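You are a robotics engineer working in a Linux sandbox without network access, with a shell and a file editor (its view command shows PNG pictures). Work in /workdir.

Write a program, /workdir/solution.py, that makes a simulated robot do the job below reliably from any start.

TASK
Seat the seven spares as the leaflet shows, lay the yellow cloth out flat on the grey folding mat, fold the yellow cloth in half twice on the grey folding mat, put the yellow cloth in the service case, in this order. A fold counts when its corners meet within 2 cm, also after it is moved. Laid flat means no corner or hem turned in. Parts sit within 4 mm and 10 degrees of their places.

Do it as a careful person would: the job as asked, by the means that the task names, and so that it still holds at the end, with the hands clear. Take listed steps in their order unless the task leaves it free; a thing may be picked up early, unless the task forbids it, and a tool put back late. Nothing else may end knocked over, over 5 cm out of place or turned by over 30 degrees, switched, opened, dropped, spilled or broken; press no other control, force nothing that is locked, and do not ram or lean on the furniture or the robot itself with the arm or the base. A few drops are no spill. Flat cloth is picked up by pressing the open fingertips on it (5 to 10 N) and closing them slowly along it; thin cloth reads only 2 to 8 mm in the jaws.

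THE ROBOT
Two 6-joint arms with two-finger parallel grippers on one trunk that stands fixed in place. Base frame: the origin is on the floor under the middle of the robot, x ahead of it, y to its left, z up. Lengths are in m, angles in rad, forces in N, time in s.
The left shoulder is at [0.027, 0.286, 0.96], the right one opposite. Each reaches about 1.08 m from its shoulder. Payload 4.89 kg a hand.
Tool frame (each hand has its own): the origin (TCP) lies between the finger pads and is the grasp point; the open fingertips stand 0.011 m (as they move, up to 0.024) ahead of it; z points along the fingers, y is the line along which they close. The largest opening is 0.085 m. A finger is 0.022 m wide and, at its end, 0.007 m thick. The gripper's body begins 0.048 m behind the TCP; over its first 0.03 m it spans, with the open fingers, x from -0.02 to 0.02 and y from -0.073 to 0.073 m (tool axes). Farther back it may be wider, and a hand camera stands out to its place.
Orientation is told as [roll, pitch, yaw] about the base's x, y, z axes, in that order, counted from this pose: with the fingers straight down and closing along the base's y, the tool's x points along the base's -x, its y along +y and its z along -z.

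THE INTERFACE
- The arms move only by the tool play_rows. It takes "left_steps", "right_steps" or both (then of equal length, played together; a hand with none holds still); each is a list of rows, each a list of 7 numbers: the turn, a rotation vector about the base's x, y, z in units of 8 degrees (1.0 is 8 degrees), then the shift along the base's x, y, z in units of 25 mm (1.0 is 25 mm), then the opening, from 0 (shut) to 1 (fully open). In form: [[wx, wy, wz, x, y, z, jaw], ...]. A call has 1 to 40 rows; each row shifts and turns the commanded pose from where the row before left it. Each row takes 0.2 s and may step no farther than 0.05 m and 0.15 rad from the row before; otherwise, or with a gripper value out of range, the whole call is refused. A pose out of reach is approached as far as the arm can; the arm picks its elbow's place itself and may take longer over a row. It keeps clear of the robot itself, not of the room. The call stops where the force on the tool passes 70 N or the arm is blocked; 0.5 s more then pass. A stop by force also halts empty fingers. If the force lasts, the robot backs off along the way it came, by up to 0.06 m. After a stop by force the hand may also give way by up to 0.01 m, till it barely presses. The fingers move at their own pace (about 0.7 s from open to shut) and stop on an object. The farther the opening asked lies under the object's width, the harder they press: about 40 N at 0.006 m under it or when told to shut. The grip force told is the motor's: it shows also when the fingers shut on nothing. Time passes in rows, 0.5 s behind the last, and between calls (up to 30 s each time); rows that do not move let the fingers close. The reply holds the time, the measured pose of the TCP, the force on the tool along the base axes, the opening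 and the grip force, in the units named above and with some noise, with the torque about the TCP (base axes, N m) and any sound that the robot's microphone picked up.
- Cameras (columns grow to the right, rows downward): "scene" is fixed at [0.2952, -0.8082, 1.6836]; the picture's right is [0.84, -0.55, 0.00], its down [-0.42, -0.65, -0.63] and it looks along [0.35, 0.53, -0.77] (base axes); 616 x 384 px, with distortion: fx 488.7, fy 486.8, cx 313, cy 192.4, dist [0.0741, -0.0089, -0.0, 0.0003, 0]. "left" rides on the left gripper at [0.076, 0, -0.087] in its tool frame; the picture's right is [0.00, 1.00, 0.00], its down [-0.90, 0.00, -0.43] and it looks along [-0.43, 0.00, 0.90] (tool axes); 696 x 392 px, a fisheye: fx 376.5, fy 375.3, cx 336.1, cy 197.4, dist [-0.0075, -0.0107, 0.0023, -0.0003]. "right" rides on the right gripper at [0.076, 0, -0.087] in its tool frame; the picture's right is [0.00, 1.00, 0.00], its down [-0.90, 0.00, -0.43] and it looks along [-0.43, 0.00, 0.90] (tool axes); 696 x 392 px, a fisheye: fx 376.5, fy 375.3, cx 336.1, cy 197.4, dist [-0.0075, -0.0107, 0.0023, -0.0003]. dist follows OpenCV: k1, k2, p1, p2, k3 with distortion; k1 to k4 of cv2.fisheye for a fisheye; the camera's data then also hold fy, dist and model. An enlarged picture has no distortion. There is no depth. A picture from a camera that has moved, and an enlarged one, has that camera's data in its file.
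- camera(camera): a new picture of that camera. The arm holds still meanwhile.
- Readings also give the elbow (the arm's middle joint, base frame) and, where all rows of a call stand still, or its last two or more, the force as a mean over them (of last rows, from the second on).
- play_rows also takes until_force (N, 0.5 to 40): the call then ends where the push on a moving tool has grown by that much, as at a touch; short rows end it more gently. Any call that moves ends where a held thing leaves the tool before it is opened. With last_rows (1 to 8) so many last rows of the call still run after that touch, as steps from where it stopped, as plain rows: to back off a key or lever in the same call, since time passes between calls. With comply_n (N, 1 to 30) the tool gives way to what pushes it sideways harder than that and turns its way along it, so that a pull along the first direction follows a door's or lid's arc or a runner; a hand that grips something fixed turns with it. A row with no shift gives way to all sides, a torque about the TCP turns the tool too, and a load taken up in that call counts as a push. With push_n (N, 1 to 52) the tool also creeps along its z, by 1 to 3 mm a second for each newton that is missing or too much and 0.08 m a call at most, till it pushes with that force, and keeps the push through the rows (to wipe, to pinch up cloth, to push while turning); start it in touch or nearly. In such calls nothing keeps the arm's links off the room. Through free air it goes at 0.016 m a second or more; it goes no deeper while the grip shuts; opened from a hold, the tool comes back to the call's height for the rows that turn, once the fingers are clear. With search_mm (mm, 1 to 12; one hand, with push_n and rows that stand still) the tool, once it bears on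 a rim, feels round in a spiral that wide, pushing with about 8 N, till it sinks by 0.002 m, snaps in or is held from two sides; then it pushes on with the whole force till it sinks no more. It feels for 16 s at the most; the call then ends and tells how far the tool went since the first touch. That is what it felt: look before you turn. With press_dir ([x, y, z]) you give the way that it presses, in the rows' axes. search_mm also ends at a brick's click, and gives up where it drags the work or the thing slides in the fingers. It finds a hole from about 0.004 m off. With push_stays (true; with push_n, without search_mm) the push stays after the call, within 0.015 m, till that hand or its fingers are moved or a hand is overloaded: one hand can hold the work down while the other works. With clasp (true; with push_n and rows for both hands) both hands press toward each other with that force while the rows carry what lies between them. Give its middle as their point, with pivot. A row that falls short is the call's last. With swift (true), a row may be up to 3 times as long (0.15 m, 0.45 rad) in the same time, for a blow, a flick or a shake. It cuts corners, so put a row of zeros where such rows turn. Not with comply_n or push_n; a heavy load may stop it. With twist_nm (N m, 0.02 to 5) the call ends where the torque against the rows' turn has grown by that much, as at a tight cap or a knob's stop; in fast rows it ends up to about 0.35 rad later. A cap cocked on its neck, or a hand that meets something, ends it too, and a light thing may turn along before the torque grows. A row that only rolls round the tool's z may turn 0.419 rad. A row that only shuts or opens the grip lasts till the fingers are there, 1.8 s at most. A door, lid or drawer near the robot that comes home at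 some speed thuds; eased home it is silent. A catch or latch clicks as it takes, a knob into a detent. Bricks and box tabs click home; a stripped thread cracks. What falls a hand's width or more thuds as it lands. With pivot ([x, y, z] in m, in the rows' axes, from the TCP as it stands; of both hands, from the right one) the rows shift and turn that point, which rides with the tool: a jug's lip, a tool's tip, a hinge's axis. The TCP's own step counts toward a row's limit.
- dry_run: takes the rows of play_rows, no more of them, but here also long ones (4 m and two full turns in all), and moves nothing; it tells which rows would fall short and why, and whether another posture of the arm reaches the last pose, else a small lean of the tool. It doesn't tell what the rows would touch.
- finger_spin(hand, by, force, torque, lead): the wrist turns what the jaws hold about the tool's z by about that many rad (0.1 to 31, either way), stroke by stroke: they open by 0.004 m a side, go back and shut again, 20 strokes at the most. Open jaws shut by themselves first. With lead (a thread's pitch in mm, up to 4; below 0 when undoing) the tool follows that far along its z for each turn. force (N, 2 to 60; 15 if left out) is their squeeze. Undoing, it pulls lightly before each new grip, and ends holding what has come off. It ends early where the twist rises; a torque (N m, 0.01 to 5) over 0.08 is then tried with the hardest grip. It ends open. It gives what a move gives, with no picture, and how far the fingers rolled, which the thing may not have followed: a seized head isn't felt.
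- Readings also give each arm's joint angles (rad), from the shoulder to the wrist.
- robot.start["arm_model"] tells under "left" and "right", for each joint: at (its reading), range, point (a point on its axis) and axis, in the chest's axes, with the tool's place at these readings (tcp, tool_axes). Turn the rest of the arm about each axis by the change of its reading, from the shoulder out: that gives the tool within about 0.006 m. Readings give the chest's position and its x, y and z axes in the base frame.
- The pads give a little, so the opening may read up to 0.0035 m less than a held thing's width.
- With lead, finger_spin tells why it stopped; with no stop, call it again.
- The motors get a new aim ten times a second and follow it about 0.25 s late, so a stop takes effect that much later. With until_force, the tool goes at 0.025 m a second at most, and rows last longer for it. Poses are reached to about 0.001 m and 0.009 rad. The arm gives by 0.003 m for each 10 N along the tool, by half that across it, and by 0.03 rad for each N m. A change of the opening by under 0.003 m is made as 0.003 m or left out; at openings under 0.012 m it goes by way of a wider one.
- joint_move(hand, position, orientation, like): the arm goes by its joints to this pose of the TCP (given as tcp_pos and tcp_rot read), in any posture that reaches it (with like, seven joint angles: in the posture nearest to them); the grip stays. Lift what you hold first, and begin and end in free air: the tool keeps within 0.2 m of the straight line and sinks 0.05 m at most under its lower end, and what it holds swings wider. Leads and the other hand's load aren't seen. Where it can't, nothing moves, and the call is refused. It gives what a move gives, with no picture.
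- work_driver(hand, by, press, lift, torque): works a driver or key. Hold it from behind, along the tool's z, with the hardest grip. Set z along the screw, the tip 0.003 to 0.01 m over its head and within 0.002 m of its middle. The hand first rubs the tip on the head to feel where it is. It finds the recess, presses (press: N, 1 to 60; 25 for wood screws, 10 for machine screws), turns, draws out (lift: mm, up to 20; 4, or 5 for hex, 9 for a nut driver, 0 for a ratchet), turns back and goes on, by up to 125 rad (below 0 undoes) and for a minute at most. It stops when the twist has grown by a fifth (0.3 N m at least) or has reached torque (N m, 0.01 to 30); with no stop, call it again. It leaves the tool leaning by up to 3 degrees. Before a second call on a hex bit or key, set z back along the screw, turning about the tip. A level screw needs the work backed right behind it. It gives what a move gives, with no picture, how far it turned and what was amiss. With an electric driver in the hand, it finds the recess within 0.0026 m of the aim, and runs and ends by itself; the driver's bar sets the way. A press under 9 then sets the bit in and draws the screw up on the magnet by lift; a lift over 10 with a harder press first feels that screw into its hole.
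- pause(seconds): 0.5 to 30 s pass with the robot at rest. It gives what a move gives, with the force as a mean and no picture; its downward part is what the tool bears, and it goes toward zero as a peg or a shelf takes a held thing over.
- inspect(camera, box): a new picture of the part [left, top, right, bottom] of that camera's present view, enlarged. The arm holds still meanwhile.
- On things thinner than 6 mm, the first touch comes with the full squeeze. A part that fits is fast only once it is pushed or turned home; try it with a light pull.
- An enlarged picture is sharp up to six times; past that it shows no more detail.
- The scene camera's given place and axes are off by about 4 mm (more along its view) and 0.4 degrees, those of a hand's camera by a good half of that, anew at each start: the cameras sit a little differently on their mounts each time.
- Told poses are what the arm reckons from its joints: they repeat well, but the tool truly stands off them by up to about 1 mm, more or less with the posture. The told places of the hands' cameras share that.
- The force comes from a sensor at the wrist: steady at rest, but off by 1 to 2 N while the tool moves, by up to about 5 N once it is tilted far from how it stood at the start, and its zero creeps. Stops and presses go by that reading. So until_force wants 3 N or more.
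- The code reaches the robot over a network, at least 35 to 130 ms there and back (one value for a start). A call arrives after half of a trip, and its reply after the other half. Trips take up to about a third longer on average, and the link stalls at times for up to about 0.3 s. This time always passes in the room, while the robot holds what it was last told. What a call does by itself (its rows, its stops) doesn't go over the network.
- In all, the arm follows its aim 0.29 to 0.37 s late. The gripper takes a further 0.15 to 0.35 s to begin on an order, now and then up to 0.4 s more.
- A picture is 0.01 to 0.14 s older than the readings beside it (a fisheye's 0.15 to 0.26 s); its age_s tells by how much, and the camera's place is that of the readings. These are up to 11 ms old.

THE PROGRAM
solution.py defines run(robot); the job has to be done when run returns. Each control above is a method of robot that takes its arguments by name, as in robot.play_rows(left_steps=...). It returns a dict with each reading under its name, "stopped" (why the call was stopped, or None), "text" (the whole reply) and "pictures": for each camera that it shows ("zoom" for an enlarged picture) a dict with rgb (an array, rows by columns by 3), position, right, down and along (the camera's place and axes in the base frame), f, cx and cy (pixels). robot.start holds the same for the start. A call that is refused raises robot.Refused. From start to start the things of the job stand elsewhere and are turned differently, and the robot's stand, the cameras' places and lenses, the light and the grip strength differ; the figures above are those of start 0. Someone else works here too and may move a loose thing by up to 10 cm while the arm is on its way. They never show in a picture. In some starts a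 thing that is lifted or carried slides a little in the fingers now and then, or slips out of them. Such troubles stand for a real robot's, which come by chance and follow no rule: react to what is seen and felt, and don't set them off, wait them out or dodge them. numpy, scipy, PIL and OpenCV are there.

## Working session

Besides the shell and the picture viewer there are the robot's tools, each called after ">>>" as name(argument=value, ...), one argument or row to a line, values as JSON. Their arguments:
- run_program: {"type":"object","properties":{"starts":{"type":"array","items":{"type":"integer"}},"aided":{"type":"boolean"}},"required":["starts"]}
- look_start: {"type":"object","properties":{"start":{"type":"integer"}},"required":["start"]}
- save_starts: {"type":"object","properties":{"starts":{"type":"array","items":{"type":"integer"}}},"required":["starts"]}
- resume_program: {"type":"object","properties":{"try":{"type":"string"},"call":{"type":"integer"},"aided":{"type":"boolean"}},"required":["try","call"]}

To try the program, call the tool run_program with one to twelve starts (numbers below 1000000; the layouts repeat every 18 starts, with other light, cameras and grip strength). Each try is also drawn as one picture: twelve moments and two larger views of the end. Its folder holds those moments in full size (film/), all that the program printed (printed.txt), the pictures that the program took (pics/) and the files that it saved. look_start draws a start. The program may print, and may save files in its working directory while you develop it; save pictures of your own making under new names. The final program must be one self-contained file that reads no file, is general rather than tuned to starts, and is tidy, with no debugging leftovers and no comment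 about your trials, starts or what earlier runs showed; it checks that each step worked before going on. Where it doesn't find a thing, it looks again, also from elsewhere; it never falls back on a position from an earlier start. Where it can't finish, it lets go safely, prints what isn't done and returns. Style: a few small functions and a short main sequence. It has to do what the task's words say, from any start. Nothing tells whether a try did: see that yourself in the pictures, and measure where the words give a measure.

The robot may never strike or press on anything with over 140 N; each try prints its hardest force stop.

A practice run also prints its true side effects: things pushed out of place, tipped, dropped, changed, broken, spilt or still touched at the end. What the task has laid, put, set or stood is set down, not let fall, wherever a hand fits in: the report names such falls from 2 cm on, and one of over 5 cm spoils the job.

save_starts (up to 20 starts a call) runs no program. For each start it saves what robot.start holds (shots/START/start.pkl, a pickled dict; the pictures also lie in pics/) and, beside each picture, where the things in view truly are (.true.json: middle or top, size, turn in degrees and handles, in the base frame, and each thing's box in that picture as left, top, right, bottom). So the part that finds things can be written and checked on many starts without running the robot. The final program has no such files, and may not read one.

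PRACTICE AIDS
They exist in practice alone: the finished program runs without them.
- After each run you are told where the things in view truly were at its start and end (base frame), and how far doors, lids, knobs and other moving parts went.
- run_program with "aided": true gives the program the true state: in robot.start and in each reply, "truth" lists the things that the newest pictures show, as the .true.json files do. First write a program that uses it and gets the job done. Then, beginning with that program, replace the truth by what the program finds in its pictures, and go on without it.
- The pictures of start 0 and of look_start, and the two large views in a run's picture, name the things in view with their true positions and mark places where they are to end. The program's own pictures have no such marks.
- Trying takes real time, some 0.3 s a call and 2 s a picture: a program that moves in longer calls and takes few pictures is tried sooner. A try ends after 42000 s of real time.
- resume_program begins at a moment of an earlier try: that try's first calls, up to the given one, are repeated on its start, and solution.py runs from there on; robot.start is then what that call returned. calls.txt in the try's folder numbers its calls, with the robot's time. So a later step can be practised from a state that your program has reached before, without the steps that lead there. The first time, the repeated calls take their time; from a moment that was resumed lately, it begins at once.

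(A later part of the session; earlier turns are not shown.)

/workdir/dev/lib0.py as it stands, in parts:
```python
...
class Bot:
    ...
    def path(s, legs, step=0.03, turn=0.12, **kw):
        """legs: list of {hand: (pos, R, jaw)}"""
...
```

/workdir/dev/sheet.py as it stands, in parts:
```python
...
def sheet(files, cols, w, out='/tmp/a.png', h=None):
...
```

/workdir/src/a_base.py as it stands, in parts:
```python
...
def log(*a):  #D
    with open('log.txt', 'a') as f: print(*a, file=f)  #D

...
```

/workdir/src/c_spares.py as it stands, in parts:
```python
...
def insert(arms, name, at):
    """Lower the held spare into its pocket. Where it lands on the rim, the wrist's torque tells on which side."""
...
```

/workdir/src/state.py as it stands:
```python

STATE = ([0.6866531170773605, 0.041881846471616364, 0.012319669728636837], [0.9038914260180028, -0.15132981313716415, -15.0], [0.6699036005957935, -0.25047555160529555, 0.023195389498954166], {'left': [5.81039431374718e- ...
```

```bash
cd /workdir; cat src/b_see.py; cat src/x_dev.py src/x_v.py src/m_cloth.py src/m_u4.py src/m_spares.py; cat b.sh build.sh show.sh; cat dev/sum.py dev/sheet.py dev/tops.py dev/state.py; ls runs | tail -20
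```

```text
# ---------------------------------------------------------------- pictures

def trued(pic, mount):
    """The picture with its camera's place and axes corrected by mount (a turn and a shift)."""
    frame = np.array([pic['right'], pic['down'], pic['along']]).T
    right, down, ahead = (frame @ Rotation.from_rotvec(mount[:3]).as_matrix()).T
    return dict(pic, right=right, down=down, along=ahead, position=pic['position'] + frame @ mount[3:])


def project(pic, points):
    frame = np.array([pic['right'], pic['down'], pic['along']]).T
    x, y, z = np.moveaxis((np.asarray(points, float) - pic['position']) @ frame, -1, 0)
    if pic.get('model') == 'fisheye':
        r = np.hypot(x, y) + 1e-12
        angle = np.arctan2(r, z)
        scale = angle * np.polyval([*pic['dist'][::-1], 1], angle ** 2) / r
    else:
        scale = 1 / np.maximum(z, 1e-6)
    return np.stack([pic['cx'] + pic['f'] * x * scale, pic['cy'] + pic.get('fy', pic['f']) * y * scale], -1)


def unproject(pic, pixel, z):
    """Where the ray through a pixel of an enlarged picture meets height z."""
    ray = (pixel - [pic['cx'], pic['cy']]) / pic['f'] @ np.array([pic['right'], pic['down']]) + pic['along']
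    return pic['position'] + ray * (z - pic['position'][2]) / ray[2]


def sample(pic, places, z):
    """The colours at a grid of places (x, y) at height z, NaN where unseen."""
    u, v = np.moveaxis(project(pic, np.dstack([places, np.full(places.shape[:2], z)])), -1, 0).astype(np.float32)
    return cv2.remap(pic['rgb'].astype(np.float32), u, v, cv2.INTER_LINEAR, borderValue=(np.nan,) * 3)


def grid(mid, half, px):
    """Places px apart round mid: rows along x, columns along y."""
    n = round(half / px)
    return mid[:2] + np.dstack(np.mgrid[-n:n + 1, -n:n + 1]) * px


def blur(image, sigma):
    return cv2.GaussianBlur(image, (0, 0), sigma)


def paint(image, colour):
    """How surely each pixel has a colour, from 0 to 1."""
    red, green, blue = np.moveaxis(np.log(image + 12), -1, 0)
    a, b = red - green, blue - green
    grey = (0.2 - abs(a), 0.2 - abs(b), (a + b) / 2 + 0.13)
    margins = {'green': (-0.05 - a, -0.04 - b, a + 0.7), 'red': (a - 1.1,), 'blue': (-0.5 - a, b - 0.05),
               'orange': (a - 0.08, 1 - a, -0.35 - b), 'brown': (a - 0.05, -0.25 - b),
               'amber': (a - 0.05, 0.6 - a, -0.85 - b), 'yellow': (a + 0.02, 0.45 - a, -0.6 - b),
               'pale': (0.18 - abs(a), b + 0.45, green - 5), 'grey': grey, 'dark': (*grey, 5.2 - green),
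               'white': ((green - 5.22) / 6, 0.25 - abs(a)), 'black': ((4.5 - np.maximum(red, green)) / 18,)}[colour]
    return np.nan_to_num(np.clip(0.5 + 12 * np.min(margins, 0), 0, 1))


def edges(image):
    """Edge directions as complex numbers of twice their angle, about 1 long on a clear edge."""
    dx, dy = np.nan_to_num(np.gradient(np.atleast_3d(blur(np.log(image + 25), 1)), axis=(0, 1)))
    field = ((dx + 1j * dy) ** 2).sum(-1)
    return field / (2.5 * blur(abs(field), 3) + 0.002)


def foam_only(image):
    """One channel in which the foam's top stands out from both the dark walls and the orange floors of its pockets."""
    shade = image[..., 2:] - 0.55 * image[..., :1]
    return 100 * np.clip(shade / np.median(np.r_[shade[shade > 8], 25]), 0.4, 1.3)


def circle(radius, x=0, y=0):
    """Outlines are given in mm and kept as rows of (x, y, normal) in m."""
    out = along(np.arange(0, 360, 7.5)).T
    return np.c_[([x, y] + radius * out) / 1000, out]


def stroke(a, b):
    dx, dy = unit(np.subtract(b, a))
    count = int(np.clip(norm(np.subtract(b, a)) / 2.5, 2, 14))
    return np.c_[np.linspace(a, b, count + 2)[1:-1] / 1000, np.tile([dy, -dx], (count, 1))]


def box(dx, dy, x=0, y=0):
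    corners = np.array([[dx, dy], [-dx, dy], [-dx, -dy], [dx, -dy]]) + [x, y]
    return np.vstack([stroke(a, b) for a, b in zip(corners, np.roll(corners, -1, 0))])


def match(pics, marks, mid, reach, px, turns=(0,), floor=TABLE):
    """Scores for every turn and place near mid. A mark is (mm above floor, outline, 'edge', 'rim' or colour, weight)."""
    pad = int(max(norm(shape[:, :2]).max() for _, shape, _, _ in marks) / px) + 2
    half = round(reach / px)
    size = 2 * half + 1
    score, seen = np.zeros((len(turns), size, size), np.float32), np.zeros((size, size))
    for pic in pics:
        maps = {z: sample(pic, grid(mid, (half + pad) * px, px), floor + z / 1000) for z in {mark[0] for mark in marks}}
        fields = {}
        for z, shape, cue, weight in marks:
            if (z, cue) not in fields:
                image = foam_only(maps[z]) if cue == 'rim' else maps[z]
                fields[z, cue] = edges(image) if cue in ('edge', 'rim') else paint(image, cue)
            field = fields[z, cue]
            for k, turn in enumerate(turns):
                cells = np.rint(turned(shape[:, :2], turn) / px).astype(int) + pad
                ways = (turned(shape[:, 2:], turn) @ [1, -1j]) ** 2 if np.iscomplexobj(field) else np.ones(len(shape))
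                for (i, j), way in zip(cells, (ways * weight / len(shape)).tolist()):
                    score[k] += (field[i:i + size, j:j + size] * way).real
        seen += ~np.isnan(maps[z][pad:-pad, pad:-pad, 0])
    return score / np.maximum(seen, min(2, len(pics))) / sum(max(mark[3], 0) for mark in marks)


def locate(pics, marks, mid, reach, px, turns=(0,), floor=TABLE):
    """The best score near mid and its pose (x, y, turn)."""
    score = match(pics, marks, mid, reach, px, turns, floor)
    k, i, j = np.unravel_index(score.argmax(), score.shape)
    return score.max(), np.r_[mid[:2] + (np.array([i, j]) - round(reach / px)) * px, turns[k]]


def calibrate(pics, landmarks, pose, px):
    """How a camera truly sits on its hand, from a thing's landmarks (mark, place on it) in several views."""
    sightings = []
    for pic in pics:
        for mark, spot in landmarks:
            score, at = locate([pic], [mark], placed(spot, pose), 50 * px, px, (pose[2],))
            z = TABLE + mark[0] / 1000
            if score > 0.3:
                sightings.append((pic, project(pic, [*at[:2], z]), z, spot))

    def misses(x):
        seen = [unproject(trued(pic, x[:6]), pixel, z)[:2] - placed(spot, x[6:]) for pic, pixel, z, spot in sightings]
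        return np.r_[np.ravel(seen) / 0.0003, x[:3] / 0.004, x[3:6] / 0.0025]

    fit = least_squares(misses, np.r_[np.zeros(6), pose], loss='soft_l1', x_scale='jac')
    log('   calib', len(sightings), np.degrees(fit.x[:3]), fit.x[3:6] * 1000, fit.x[6:], np.median(abs(fit.fun)) * 0.3)  #D
    return fit.x[:6], fit.x[6:]


def truth_cloth(arms, hand='left'):
    r = arms.robot.camera(camera='scene'); arms.n += 1; arms.truth = r.get('truth')
    t = arms.thing('yellow cloth')[0]
    return np.array(t['own_corners']), t['lies_open']


def square(C):
    m = C.mean(0)
    return {k: C[np.argmax((C - m)[:, :2] @ v)] for k, v in dict(nl=(-1, 1), nr=(-1, -1), fl=(1, 1), fr=(1, -1)).items()}


def snap(arms, hand, at, r, tag):
    pic = arms.look(hand, at, r)
    cv2.imwrite('sv_%03d_%s.jpg' % (arms.n, tag), pic['rgb'][::-1, ::-1, ::-1])
    t = arms.thing('yellow cloth')
    if t: log('   snap', arms.n, tag, t[0]['lies_open'], t[0]['own_corners'])


def observe(arms, hand, at, yaw, dist=0.16, height=0.09, pitch=40):
    arms.go(hand, dict(p=[*(at[:2] - along(yaw) * dist), TABLE + height + 0.08], yaw=yaw, tilt=(pitch, 0), w=OPEN), dict(by=[0, 0, -0.08]))


def topview(arms, mat, tag, side=True):
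    arms.move({'right': dict(p=[mat[0] - 0.15, mat[1] - 0.36, 1.0], yaw=0), 'left': dict(w=OPEN, by=[0, 0, 0.1])})
    pic = arms.view('left', np.r_[mat[:2], MAT_TOP], 0.23, 0.36, 0, back=0.06)
    im = np.nan_to_num(sample(pic, grid(mat, 0.2, 0.0005), 0.744)).astype(np.uint8)[..., ::-1].copy()
    t = arms.thing('yellow cloth')[0]; C = np.array(t['own_corners'])
    for j, c in enumerate(C):
        q = ((c[:2] - mat[:2]) / 0.0005 + 400)[::-1].astype(int); cv2.circle(im, tuple(q), 4, (0, 0, 255), -1); cv2.putText(im, '%d' % round((c[2] - 0.743) * 1000), tuple(q + [6, -6]), 0, 0.8, (255, 0, 0), 2)
    cv2.imwrite('sv_%03d_%s.jpg' % (arms.n, tag), im)
    pickle.dump((pic, t, mat), open('sv_%03d_%s.pkl' % (arms.n, tag), 'wb'))
    log('   top', arms.n, tag, t['lies_open'], C.tolist(), 'sides', norm(C - np.roll(C, 1, 0)).round(3), 'diag', norm(C - np.roll(C, 2, 0))[:2].round(3))
    if side: sideview(arms, np.r_[C.mean(0)[:2], 0.75], tag)
    return C


def sideview(arms, p, tag, r=0.17):
    sc = arms.lens.get('scene')
    if sc is None: sc = arms.lens['scene'] = arms.robot.camera(camera='scene')['pictures']['scene']; arms.n += 1
    uv = project(sc, p); s = r / norm(p - sc['position']) * sc['f']
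    b = np.clip([uv[0] - s * 1.2, uv[1] - s * 1.2, uv[0] + s * 1.2, uv[1] + s * 1.2], 0, [616, 384, 616, 384])
    r = arms.robot.inspect(camera='scene', box=[int(v) for v in b]); arms.n += 1; arms.truth = r.get('truth')
    cv2.imwrite('sv_%03d_%s_s.jpg' % (arms.n, tag), r['pictures']['zoom']['rgb'][..., ::-1])
    log('   side', arms.n, tag, [t['own_corners'] for t in arms.thing('yellow cloth')])
MAT_TOP = TABLE + 0.002


def resumed(robot, state):
    arms = Arms(robot)
    mat, leaflet, case, mount = state
    arms.mount = {h: np.array(m) for h, m in mount.items()}
    return arms, SimpleNamespace(mat=np.array(mat), leaflet=np.array(leaflet), case=np.array(case), loose=[], filled=7)


def variant():
    import fcntl
    with open('/workdir/queue.txt', 'r+') as f:
        fcntl.flock(f, fcntl.LOCK_EX); lines = f.read().split('\n'); f.seek(0); f.truncate(); f.write('\n'.join(lines[1:]))
    log('VARIANT', lines[0])
    return SimpleNamespace(**eval('dict(%s)' % lines[0]))


def report(arms, scene, at, tag):
    cloth = find_cloth(arms, scene, at)
    flaws(cloth); truth_gaps(arms)
    log(tag, arms.n, round(arms.reading['clock']))
    return cloth


def report_case(arms, scene):
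    cloth = see_cloth(arms, scene, placed([-0.059, 0], scene.case), 'right', 0.14)
    if cloth: flaws(cloth); log('   in case', local(cloth.outline, scene.case).min(0) + [0.059, 0], local(cloth.outline, scene.case).max(0) + [0.059, 0]); truth_gaps(arms)
    log('STOW', arms.n, round(arms.reading['clock']))
    sideview(arms, np.r_[placed([-0.059, 0], scene.case), 0.75], 'case', 0.1)


def run(robot):
    arms = Arms(robot)
    try:
        vars(P).update(vars(variant())); CAP[0] = 620
        scene = survey(arms); scene.filled = 7
        pickle.dump((scene.mat, scene.leaflet, scene.case, arms.mount), open('scene.pkl', 'wb'))
        pack_cloth(arms, scene)
    except Unfinished as e:
        print('not done:', e); log('not done', e)
    except Exception:
        import traceback; log(traceback.format_exc()); print('BUG')


def run(robot):
    vars(P).update(vars(variant()))
    arms, scene = resumed(robot, STATE)
    cloth = report(arms, scene, scene.mat[:2] - [0.07, 0], 'START')
    if cloth.area > 0.8:
        fold_once(arms, scene, cloth); release(arms)
        cloth = report(arms, scene, scene.mat[:2] - [0.07, 0], 'FOLD1')
    fold_again(arms, scene, cloth); release(arms)
    cloth = report(arms, scene, scene.mat[:2] - [0.07, 0], 'FOLD2')
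    sideview(arms, np.r_[cloth.outline.mean(0), 0.75], 'e', 0.1)
    if getattr(P, 'stow', 0):
        stow(arms, scene, cloth); release(arms); report_case(arms, scene)


def run(robot):
    arms = Arms(robot)
    try:
        scene = survey(arms)
        
        while scene.filled < len(POCKETS):
            seat_next(arms, scene)
    except Unfinished as e:
        print('not done:', e)
    except Exception:  #D
        import traceback; log(traceback.format_exc()); print('BUG')  #D
    arms.say('end', 'right')  #D
#!/bin/bash
./build.sh a_base.py b_see.py c_spares.py d_see.py e_flat.py $( [ -f src/f_fold.py ] && echo f_fold.py ) x_dev.py state.py "$@"
#!/bin/bash
# usage: build.sh files...   (dev build);  FINAL=1 build.sh files...
cd /workdir/src
if [ -n "$FINAL" ]; then cat "$@" | grep -v '#D$' > ../solution.py; else cat "$@" > ../solution.py; fi
cd ..; python3 -c "import ast;ast.parse(open('solution.py').read())" && wc -l solution.py
#!/bin/bash
cd /workdir; R=$(ls -d runs/0* | tail -1); echo $R; cut -c1-${3:-180} $R/log.txt; python3 dev/sheet.py ${1:-4} ${2:-450} $(ls $R/sv_*.jpg)
import sys, glob, re
for r in sorted(glob.glob('runs/%s_start*'%sys.argv[1]), key=lambda r:int(r.split('start')[1])):
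    L=open(r+'/log.txt').read().split('\n'); out=[]
    for i,l in enumerate(L):
        if l.startswith('VARIANT'): out.append(l[8:])
        if l.startswith(('FLAT','FOLD','STOW')):
            g=next((x for x in L[i:i+4] if 'GAPS' in x),'')
            m=re.match(r'\s*GAPS (\[.*?\]) 2d (\[.*?\]) z (\[.*?\]) (.*)',g)
            s=''
            if m:
                a,b=eval(m[1]),eval(m[2]); z=re.sub(r'[ .]+',' ',m[3])
                if l.startswith('FOLD1'): s='gap %s (%s)'%(sorted(a)[:2],sorted(b)[:2])
                elif not l.startswith('FLAT'): s='gap %d (%d)'%(max(a),max(b))
                s+=' z%s %s'%(z,m[4])
            sh=L[i-1].strip()[5:] if 'SHAPE' in L[i-1] else ''
            out.append('    %s %s %s'%(l,s,re.sub(' +',' ',sh)))
        if re.search('behind|not done|LANDED|Traceback|SHORT|STOPPED',l): out.append('      '+l.strip()[:110])
    print(r.split('/')[1], '\n'.join(out))
import sys, cv2, numpy as np, glob, os
def sheet(files, cols, w, out='/tmp/a.png', h=None):
    ims = []
    for f in files:
        im = cv2.imread(f) if isinstance(f, str) else f
        s = w / im.shape[1]
        if h: s = min(s, h / im.shape[0])
        im = cv2.resize(im, None, fx=s, fy=s, interpolation=cv2.INTER_AREA if s < 1 else cv2.INTER_CUBIC)
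        if isinstance(f, str):
            t = '/'.join(f.split('/')[-3::2])[:-4] if f.count('/') > 1 else f
            cv2.putText(im, t, (3, 14), 0, 0.45, (0, 0, 0), 3); cv2.putText(im, t, (3, 14), 0, 0.45, (255, 255, 255), 1)
        ims.append(im)
    rows = []
    for i in range(0, len(ims), cols):
        r = ims[i:i + cols]; H = max(x.shape[0] for x in r)
        row = np.zeros((H, w * cols, 3), np.uint8)
        for j, x in enumerate(r): row[:x.shape[0], j * w:j * w + min(w, x.shape[1])] = x[:, :w]
        rows.append(row)
    cv2.imwrite(out, np.vstack(rows))
if __name__ == '__main__':
    sheet(sys.argv[3:], int(sys.argv[1]), int(sys.argv[2]))
import sys, glob, cv2, numpy as np
sys.path.insert(0,'dev'); from sheet import sheet
run, size = sys.argv[1], int(sys.argv[2]); ims=[]
for a in sys.argv[3:]:
    s, *r = a.split(':'); lo, hi = (int(r[0]), int(r[1])) if r else (0, 9999)
    for x in sorted(glob.glob('runs/%s_start%s/sv_*_left.jpg'%(run,s))+glob.glob('runs/%s_start%s/sv_*_right.jpg'%(run,s))):
        n=int(x.split('sv_')[1][:3])
        if lo<=n<=hi:
            im=cv2.resize(cv2.imread(x),(size,size),interpolation=cv2.INTER_AREA); cv2.putText(im,'%s:%d'%(s,n),(3,18),0,0.6,(255,255,255),2); ims.append(im)
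sheet(ims,1800//size,size)
import pickle, sys, numpy as np
m = pickle.load(open('runs/%s/scene.pkl' % sys.argv[1], 'rb'))
open('src/state.py', 'w').write('\nSTATE = %r\n' % ((m[0].tolist(), m[1].tolist(), m[2].tolist(), {h: v.tolist() for h, v in m[3].items()}),))
073_start9
074_start9
075_start9
076_start9
077_start9
078_start9
079_start9
080_start9
081_start36
081_start37
081_start38
081_start39
081_start40
081_start41
081_start43
081_start44
081_start46
081_start49
081_start50
081_start53
```

```bash
cd /workdir; python3 dev/sum.py 081 | grep -v "held thing"; python3 dev/sheet.py 6 300 $(ls runs/081_start*/sv_*_behind.jpg)
```

```text
081_start36 slant=25
      SHORT 215 left [  0.7836   0.1054   0.8149 103.1897  -0.1146   0.       0.0497] [0.7838 0.1061 0.8046] [103.18
      not done the cloth could not be laid flat
081_start37 slant=25
    FLAT 194 369  z[7 2 0 5 ] 1.0 
    FOLD1 1 208 415 gap [11, 15] ([8, 15]) z[0 7 9 7 ] 0.51  [ 0.6 6.1 -4.6 -1.3] fill 0.990
      behind 0.00
    FOLD2 2 239 485 gap 23 (16) z[16 18 0 7 ] 0.26  [-3.5 3.5 8.2 -2.7] fill 1.017
      behind 0.09
    STOW None 261 523 gap 18 (15) z[11 12 2 2 ] 0.25  [-0.6 -7.7 14.1 -6.8] fill 0.998
      not done the cloth could not be folded and stowed
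081_start38 slant=25
    FLAT 112 213  z[ 1 10 6 0 ] 0.98 
    FOLD1 1 126 256 gap [21, 28] ([18, 28]) z[ 5 11 0 8 ] 0.52  [ 1.3 6.7 -5.2 2. ] fill 0.995
      behind 0.01
    FOLD2 None 175 361 gap 34 (30) z[15 0 4 13 ] 0.24  [ -3.8 7.3 -6.5 -23.3] fill 0.880
      behind 0.51
    STOW None 199 398 gap 38 (34) z[16 0 0 10 ] 0.23 
      not done the cloth could not be folded and stowed
081_start39 slant=25
    FLAT 172 334  z[ 8 11 0 0 ] 0.97 
    FOLD1 1 186 377 gap [5, 7] ([1, 4]) z[11 12 9 4 ] 0.51  [ 0.9 -2.1 -0.7 1.8] fill 0.999
      behind 0.00
    FOLD2 2 217 442 gap 24 (14) z[ 0 21 10 0 ] 0.26  [ 1. 1.2 -4. -2.6] fill 0.972
      behind 0.00
    STOW 3 239 479 gap 23 (18) z[ 2 23 11 2 ] 0.26  [ 0.6 -0.3 1.9 -5.7] fill 0.985
081_start40 slant=25
    FLAT 110 212  z[10 10 3 4 ] 0.99 
    FOLD1 1 124 256 gap [9, 13] ([1, 5]) z[ 0 13 14 7 ] 0.5  [-3.3 3.3 1.8 2.3] fill 1.004
      behind 0.06
    FOLD2 2 155 329 gap 17 (13) z[ 2 0 12 10 ] 0.27  [ 0.8 1.2 10.3 -0.1] fill 1.033
      behind 0.60
    STOW None 183 371 gap 16 (13) z[ 2 0 14 9 ] 0.25  [ -0.1 -14.8 11.7 -5.6] fill 0.961
      not done the cloth could not be folded and stowed
081_start41 slant=25
    FLAT 114 206  z[ 6 10 4 7 ] 1.0 
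    FOLD1 1 128 250 gap [18, 25] ([9, 22]) z[ 0 10 15 0 ] 0.5  [-1.9 7.8 -3.3 -1.5] fill 0.993
      behind 0.00
    FOLD2 2 159 317 gap 22 (22) z[ 3 0 14 4 ] 0.27  [-1.2 0.5 10.2 -8.3] fill 0.990
      behind 0.73
    STOW 2 187 358 gap 28 (28) z[ 3 1 15 6 ] 0.25  [ 3.6 -9.8 9.6 -4.8] fill 0.983
      behind 0.97
    STOW 2 215 398 gap 29 (29) z[ 3 2 16 6 ] 0.26  [-1.4 -2.2 9.4 -6.9] fill 0.985
      behind 0.83
    STOW 2 239 434 gap 29 (29) z[ 4 2 16 6 ] 0.26  [-1.8 -3.2 8.1 -6.4] fill 0.981
      behind 0.98
    STOW 2 262 467 gap 41 (40) z[ 4 2 14 3 ] 0.28  [-1. 9.8 6.1 0.9] fill 1.036
      behind 0.86
    STOW 2 285 500 gap 36 (34) z[ 3 1 13 2 ] 0.26  [-10. 2.5 9.8 -7.6] fill 0.959
      not done the cloth could not be folded and stowed
081_start43 slant=25
      LANDED HIGH
    FLAT 155 294  z[ 0 0 12 18 ] 1.0 
    FOLD1 1 169 334 gap [7, 22] ([7, 22]) z[5 1 0 0 ] 0.5  [-0.8 4.6 -2.2 3.3] fill 0.990
      behind 0.32
    FOLD2 None 203 415 gap 47 (47) z[0 9 0 8 ] 0.28  [-6.4 10.7 16.4 -1.2] fill 1.038
      behind 0.64
    STOW 2 231 456 gap 63 (63) z[ 0 4 0 13 ] 0.28  [ 8.7 -4. -5.2 10. ] fill 1.023
      behind 0.19
    STOW None 259 503 gap 96 (96) z[ 0 4 0 13 ] 0.24  [ 19.2 -18. -27.6 24.5] fill 0.895
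      not done the cloth could not be folded and stowed
081_start44 slant=25
      not done the cloth could not be laid flat
081_start46 slant=25
    FLAT 134 257  z[ 0 16 10 14 ] 0.98 
    FOLD1 1 148 300 gap [3, 22] ([3, 14]) z[ 2 18 1 0 ] 0.51  [ 2.9 1.3 -4.3 -1.1] fill 0.986
      behind 0.00
    FOLD2 2 183 370 gap 46 (46) z[9 0 0 1 ] 0.26  [ 8. 0.2 2.5 -6.2] fill 0.998
      behind 0.15
    STOW 2 211 410 gap 44 (44) z[10 0 0 2 ] 0.25  [ 1. 0.2 7.8 -4.1] fill 0.999
      behind 0.17
    STOW 2 239 450 gap 43 (43) z[11 0 0 2 ] 0.26  [ 1. 2.5 6.4 -2.2] fill 1.006
      behind 0.22
    STOW 2 267 490 gap 43 (43) z[13 0 0 2 ] 0.26  [ 3.8 4.9 2.4 -0.3] fill 1.017
      behind 0.16
    STOW 2 291 526 gap 43 (43) z[13 0 1 2 ] 0.26  [ 4.6 3.2 2.2 -0.8] fill 1.011
      behind 0.32
    STOW 2 314 559 gap 38 (38) z[18 0 6 7 ] 0.26  [ 4. 5.2 1.9 -1.6] fill 1.016
      not done the cloth could not be folded and stowed
081_start49 slant=25
      SHORT 64 right [  0.7695   0.2499   0.819  178.2872 -26.      -1.4629   0.04  ] [0.6216 0.24   1.1127] [21.469
    FLAT 165 334  z[2 8 2 7 ] 0.98 
    FOLD1 1 179 378 gap [9, 12] ([1, 2]) z[ 4 13 12 0 ] 0.51  [-0.3 -1.1 0. -0.9] fill 0.999
      behind 0.00
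    FOLD2 2 210 453 gap 21 (18) z[ 0 1 10 4 ] 0.27  [ 3.7 8.2 9.6 -4.4] fill 1.045
      behind 0.52
    STOW None 234 489 gap 19 (19) z[ 0 2 10 3 ] 0.25  [ -1.5 -10.8 12.7 -5.4] fill 0.971
      not done the cloth could not be folded and stowed
081_start50 slant=25
      not done the cloth could not be laid flat
081_start53 slant=25
      not done the cloth could not be laid flat
```

View /tmp/a.png

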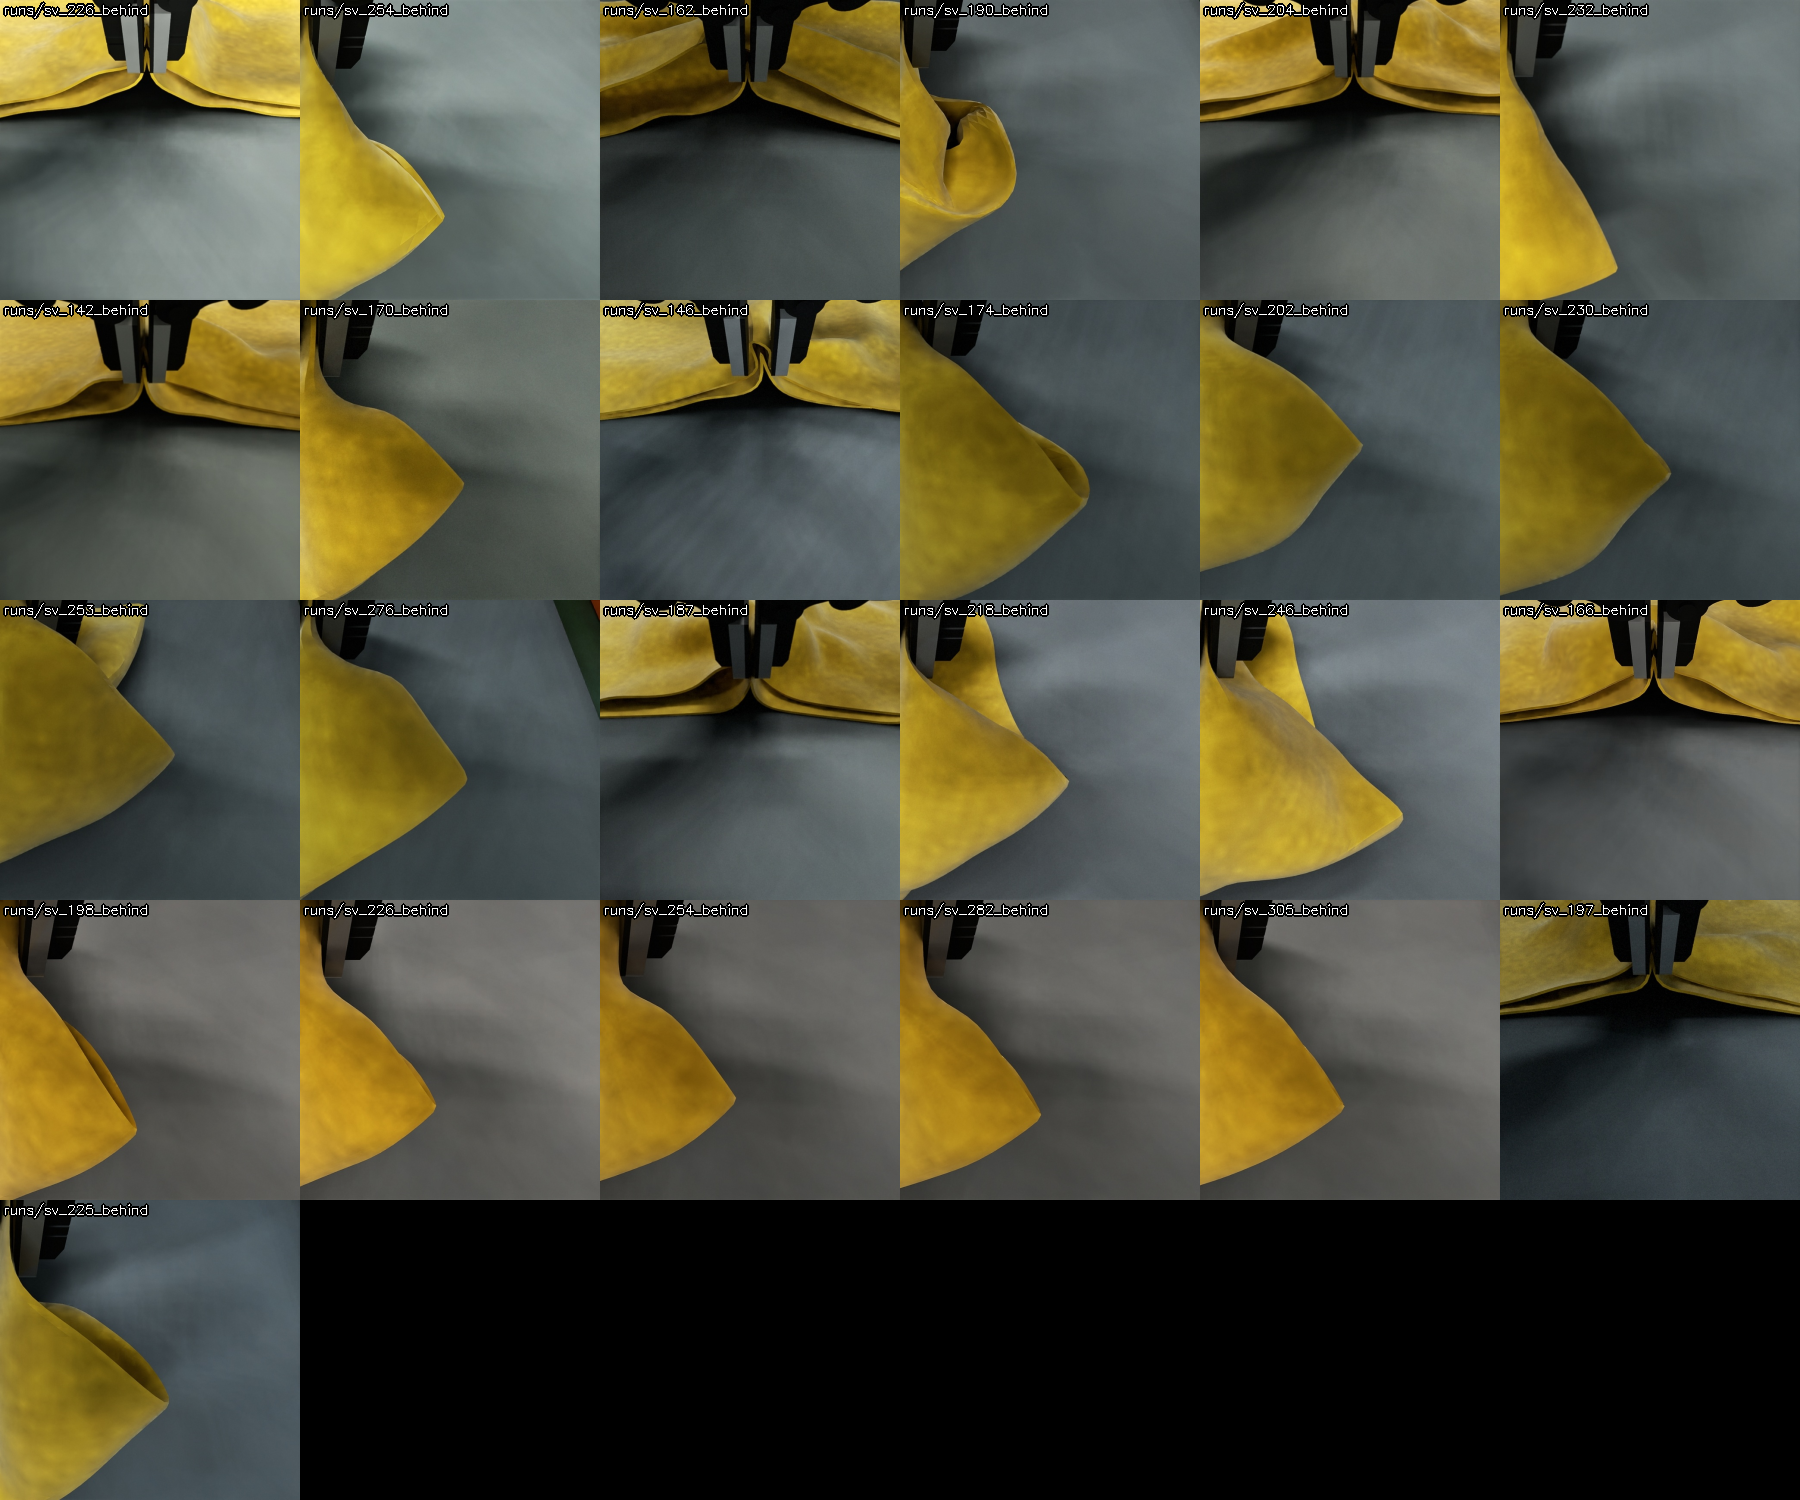

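```bash
cd /workdir; cat > dev/stages.py <<'E'
import sys, glob, re, cv2, numpy as np
sys.path.insert(0,'dev'); from sheet import sheet
run, size = sys.argv[1], int(sys.argv[2]); ims=[]
for s in sys.argv[3:]:
    r='runs/%s_start%s'%(run,s); L=open(r+'/log.txt').read().split('\n')
    tops=sorted(glob.glob(r+'/sv_*_left.jpg')+glob.glob(r+'/sv_*_right.jpg'), key=lambda x:int(x.split('sv_')[1].split('_')[0]))
    num=lambda x:int(x.split('sv_')[1].split('_')[0])
    row=[]
    for tag in 'FLAT','FOLD1','FOLD2','STOW':
        l=[l for l in L if l.startswith(tag)]
        if not l: row.append(np.zeros((size,size,3),np.uint8)); continue
        n=int(l[0].split()[-2]); x=[t for t in tops if num(t)<=n][-1]
        im=cv2.imread(x)
        if tag in('FOLD2','STOW'): im=im[150:550,150:550]
        im=cv2.resize(im,(size,size),interpolation=cv2.INTER_AREA); cv2.putText(im,'%s %s:%d'%(tag,s,n),(3,18),0,0.6,(255,255,255),2); row.append(im)
    ims+=row
sheet(ims,4,size)
E
python3 dev/stages.py 081 450 37 38 39 40
```

```text
(no output)
```

View /tmp/a.png

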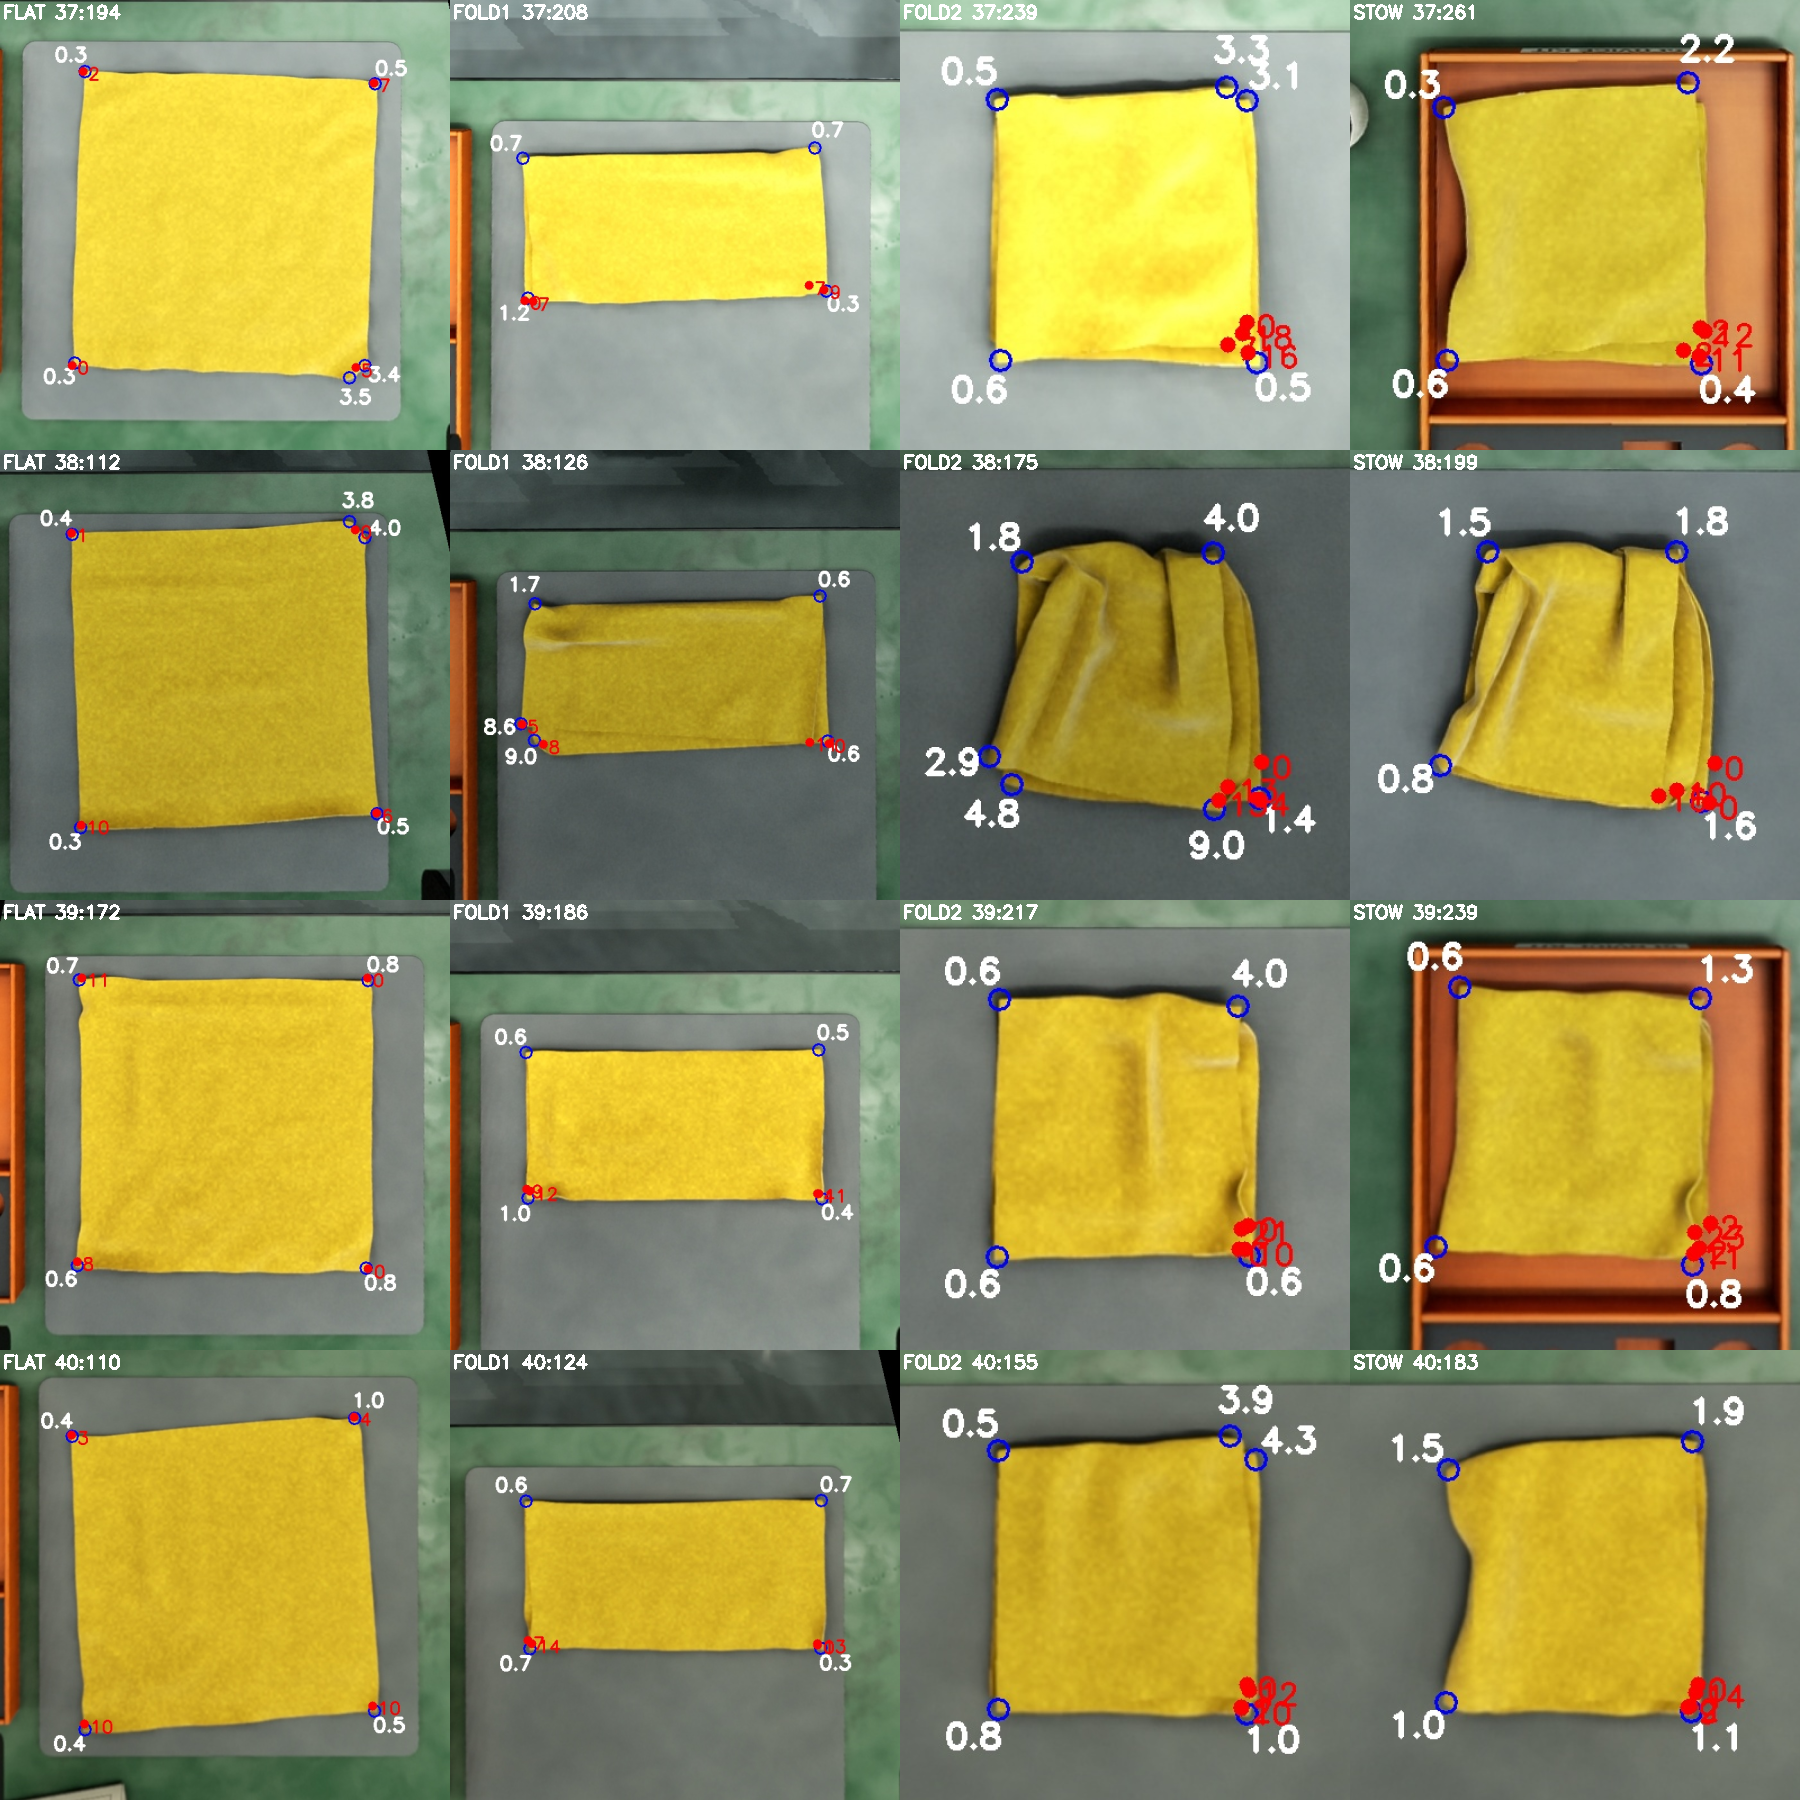

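```bash
cd /workdir; python3 dev/stages.py 081 450 41 43 46 49
```

```text
(no output)
```

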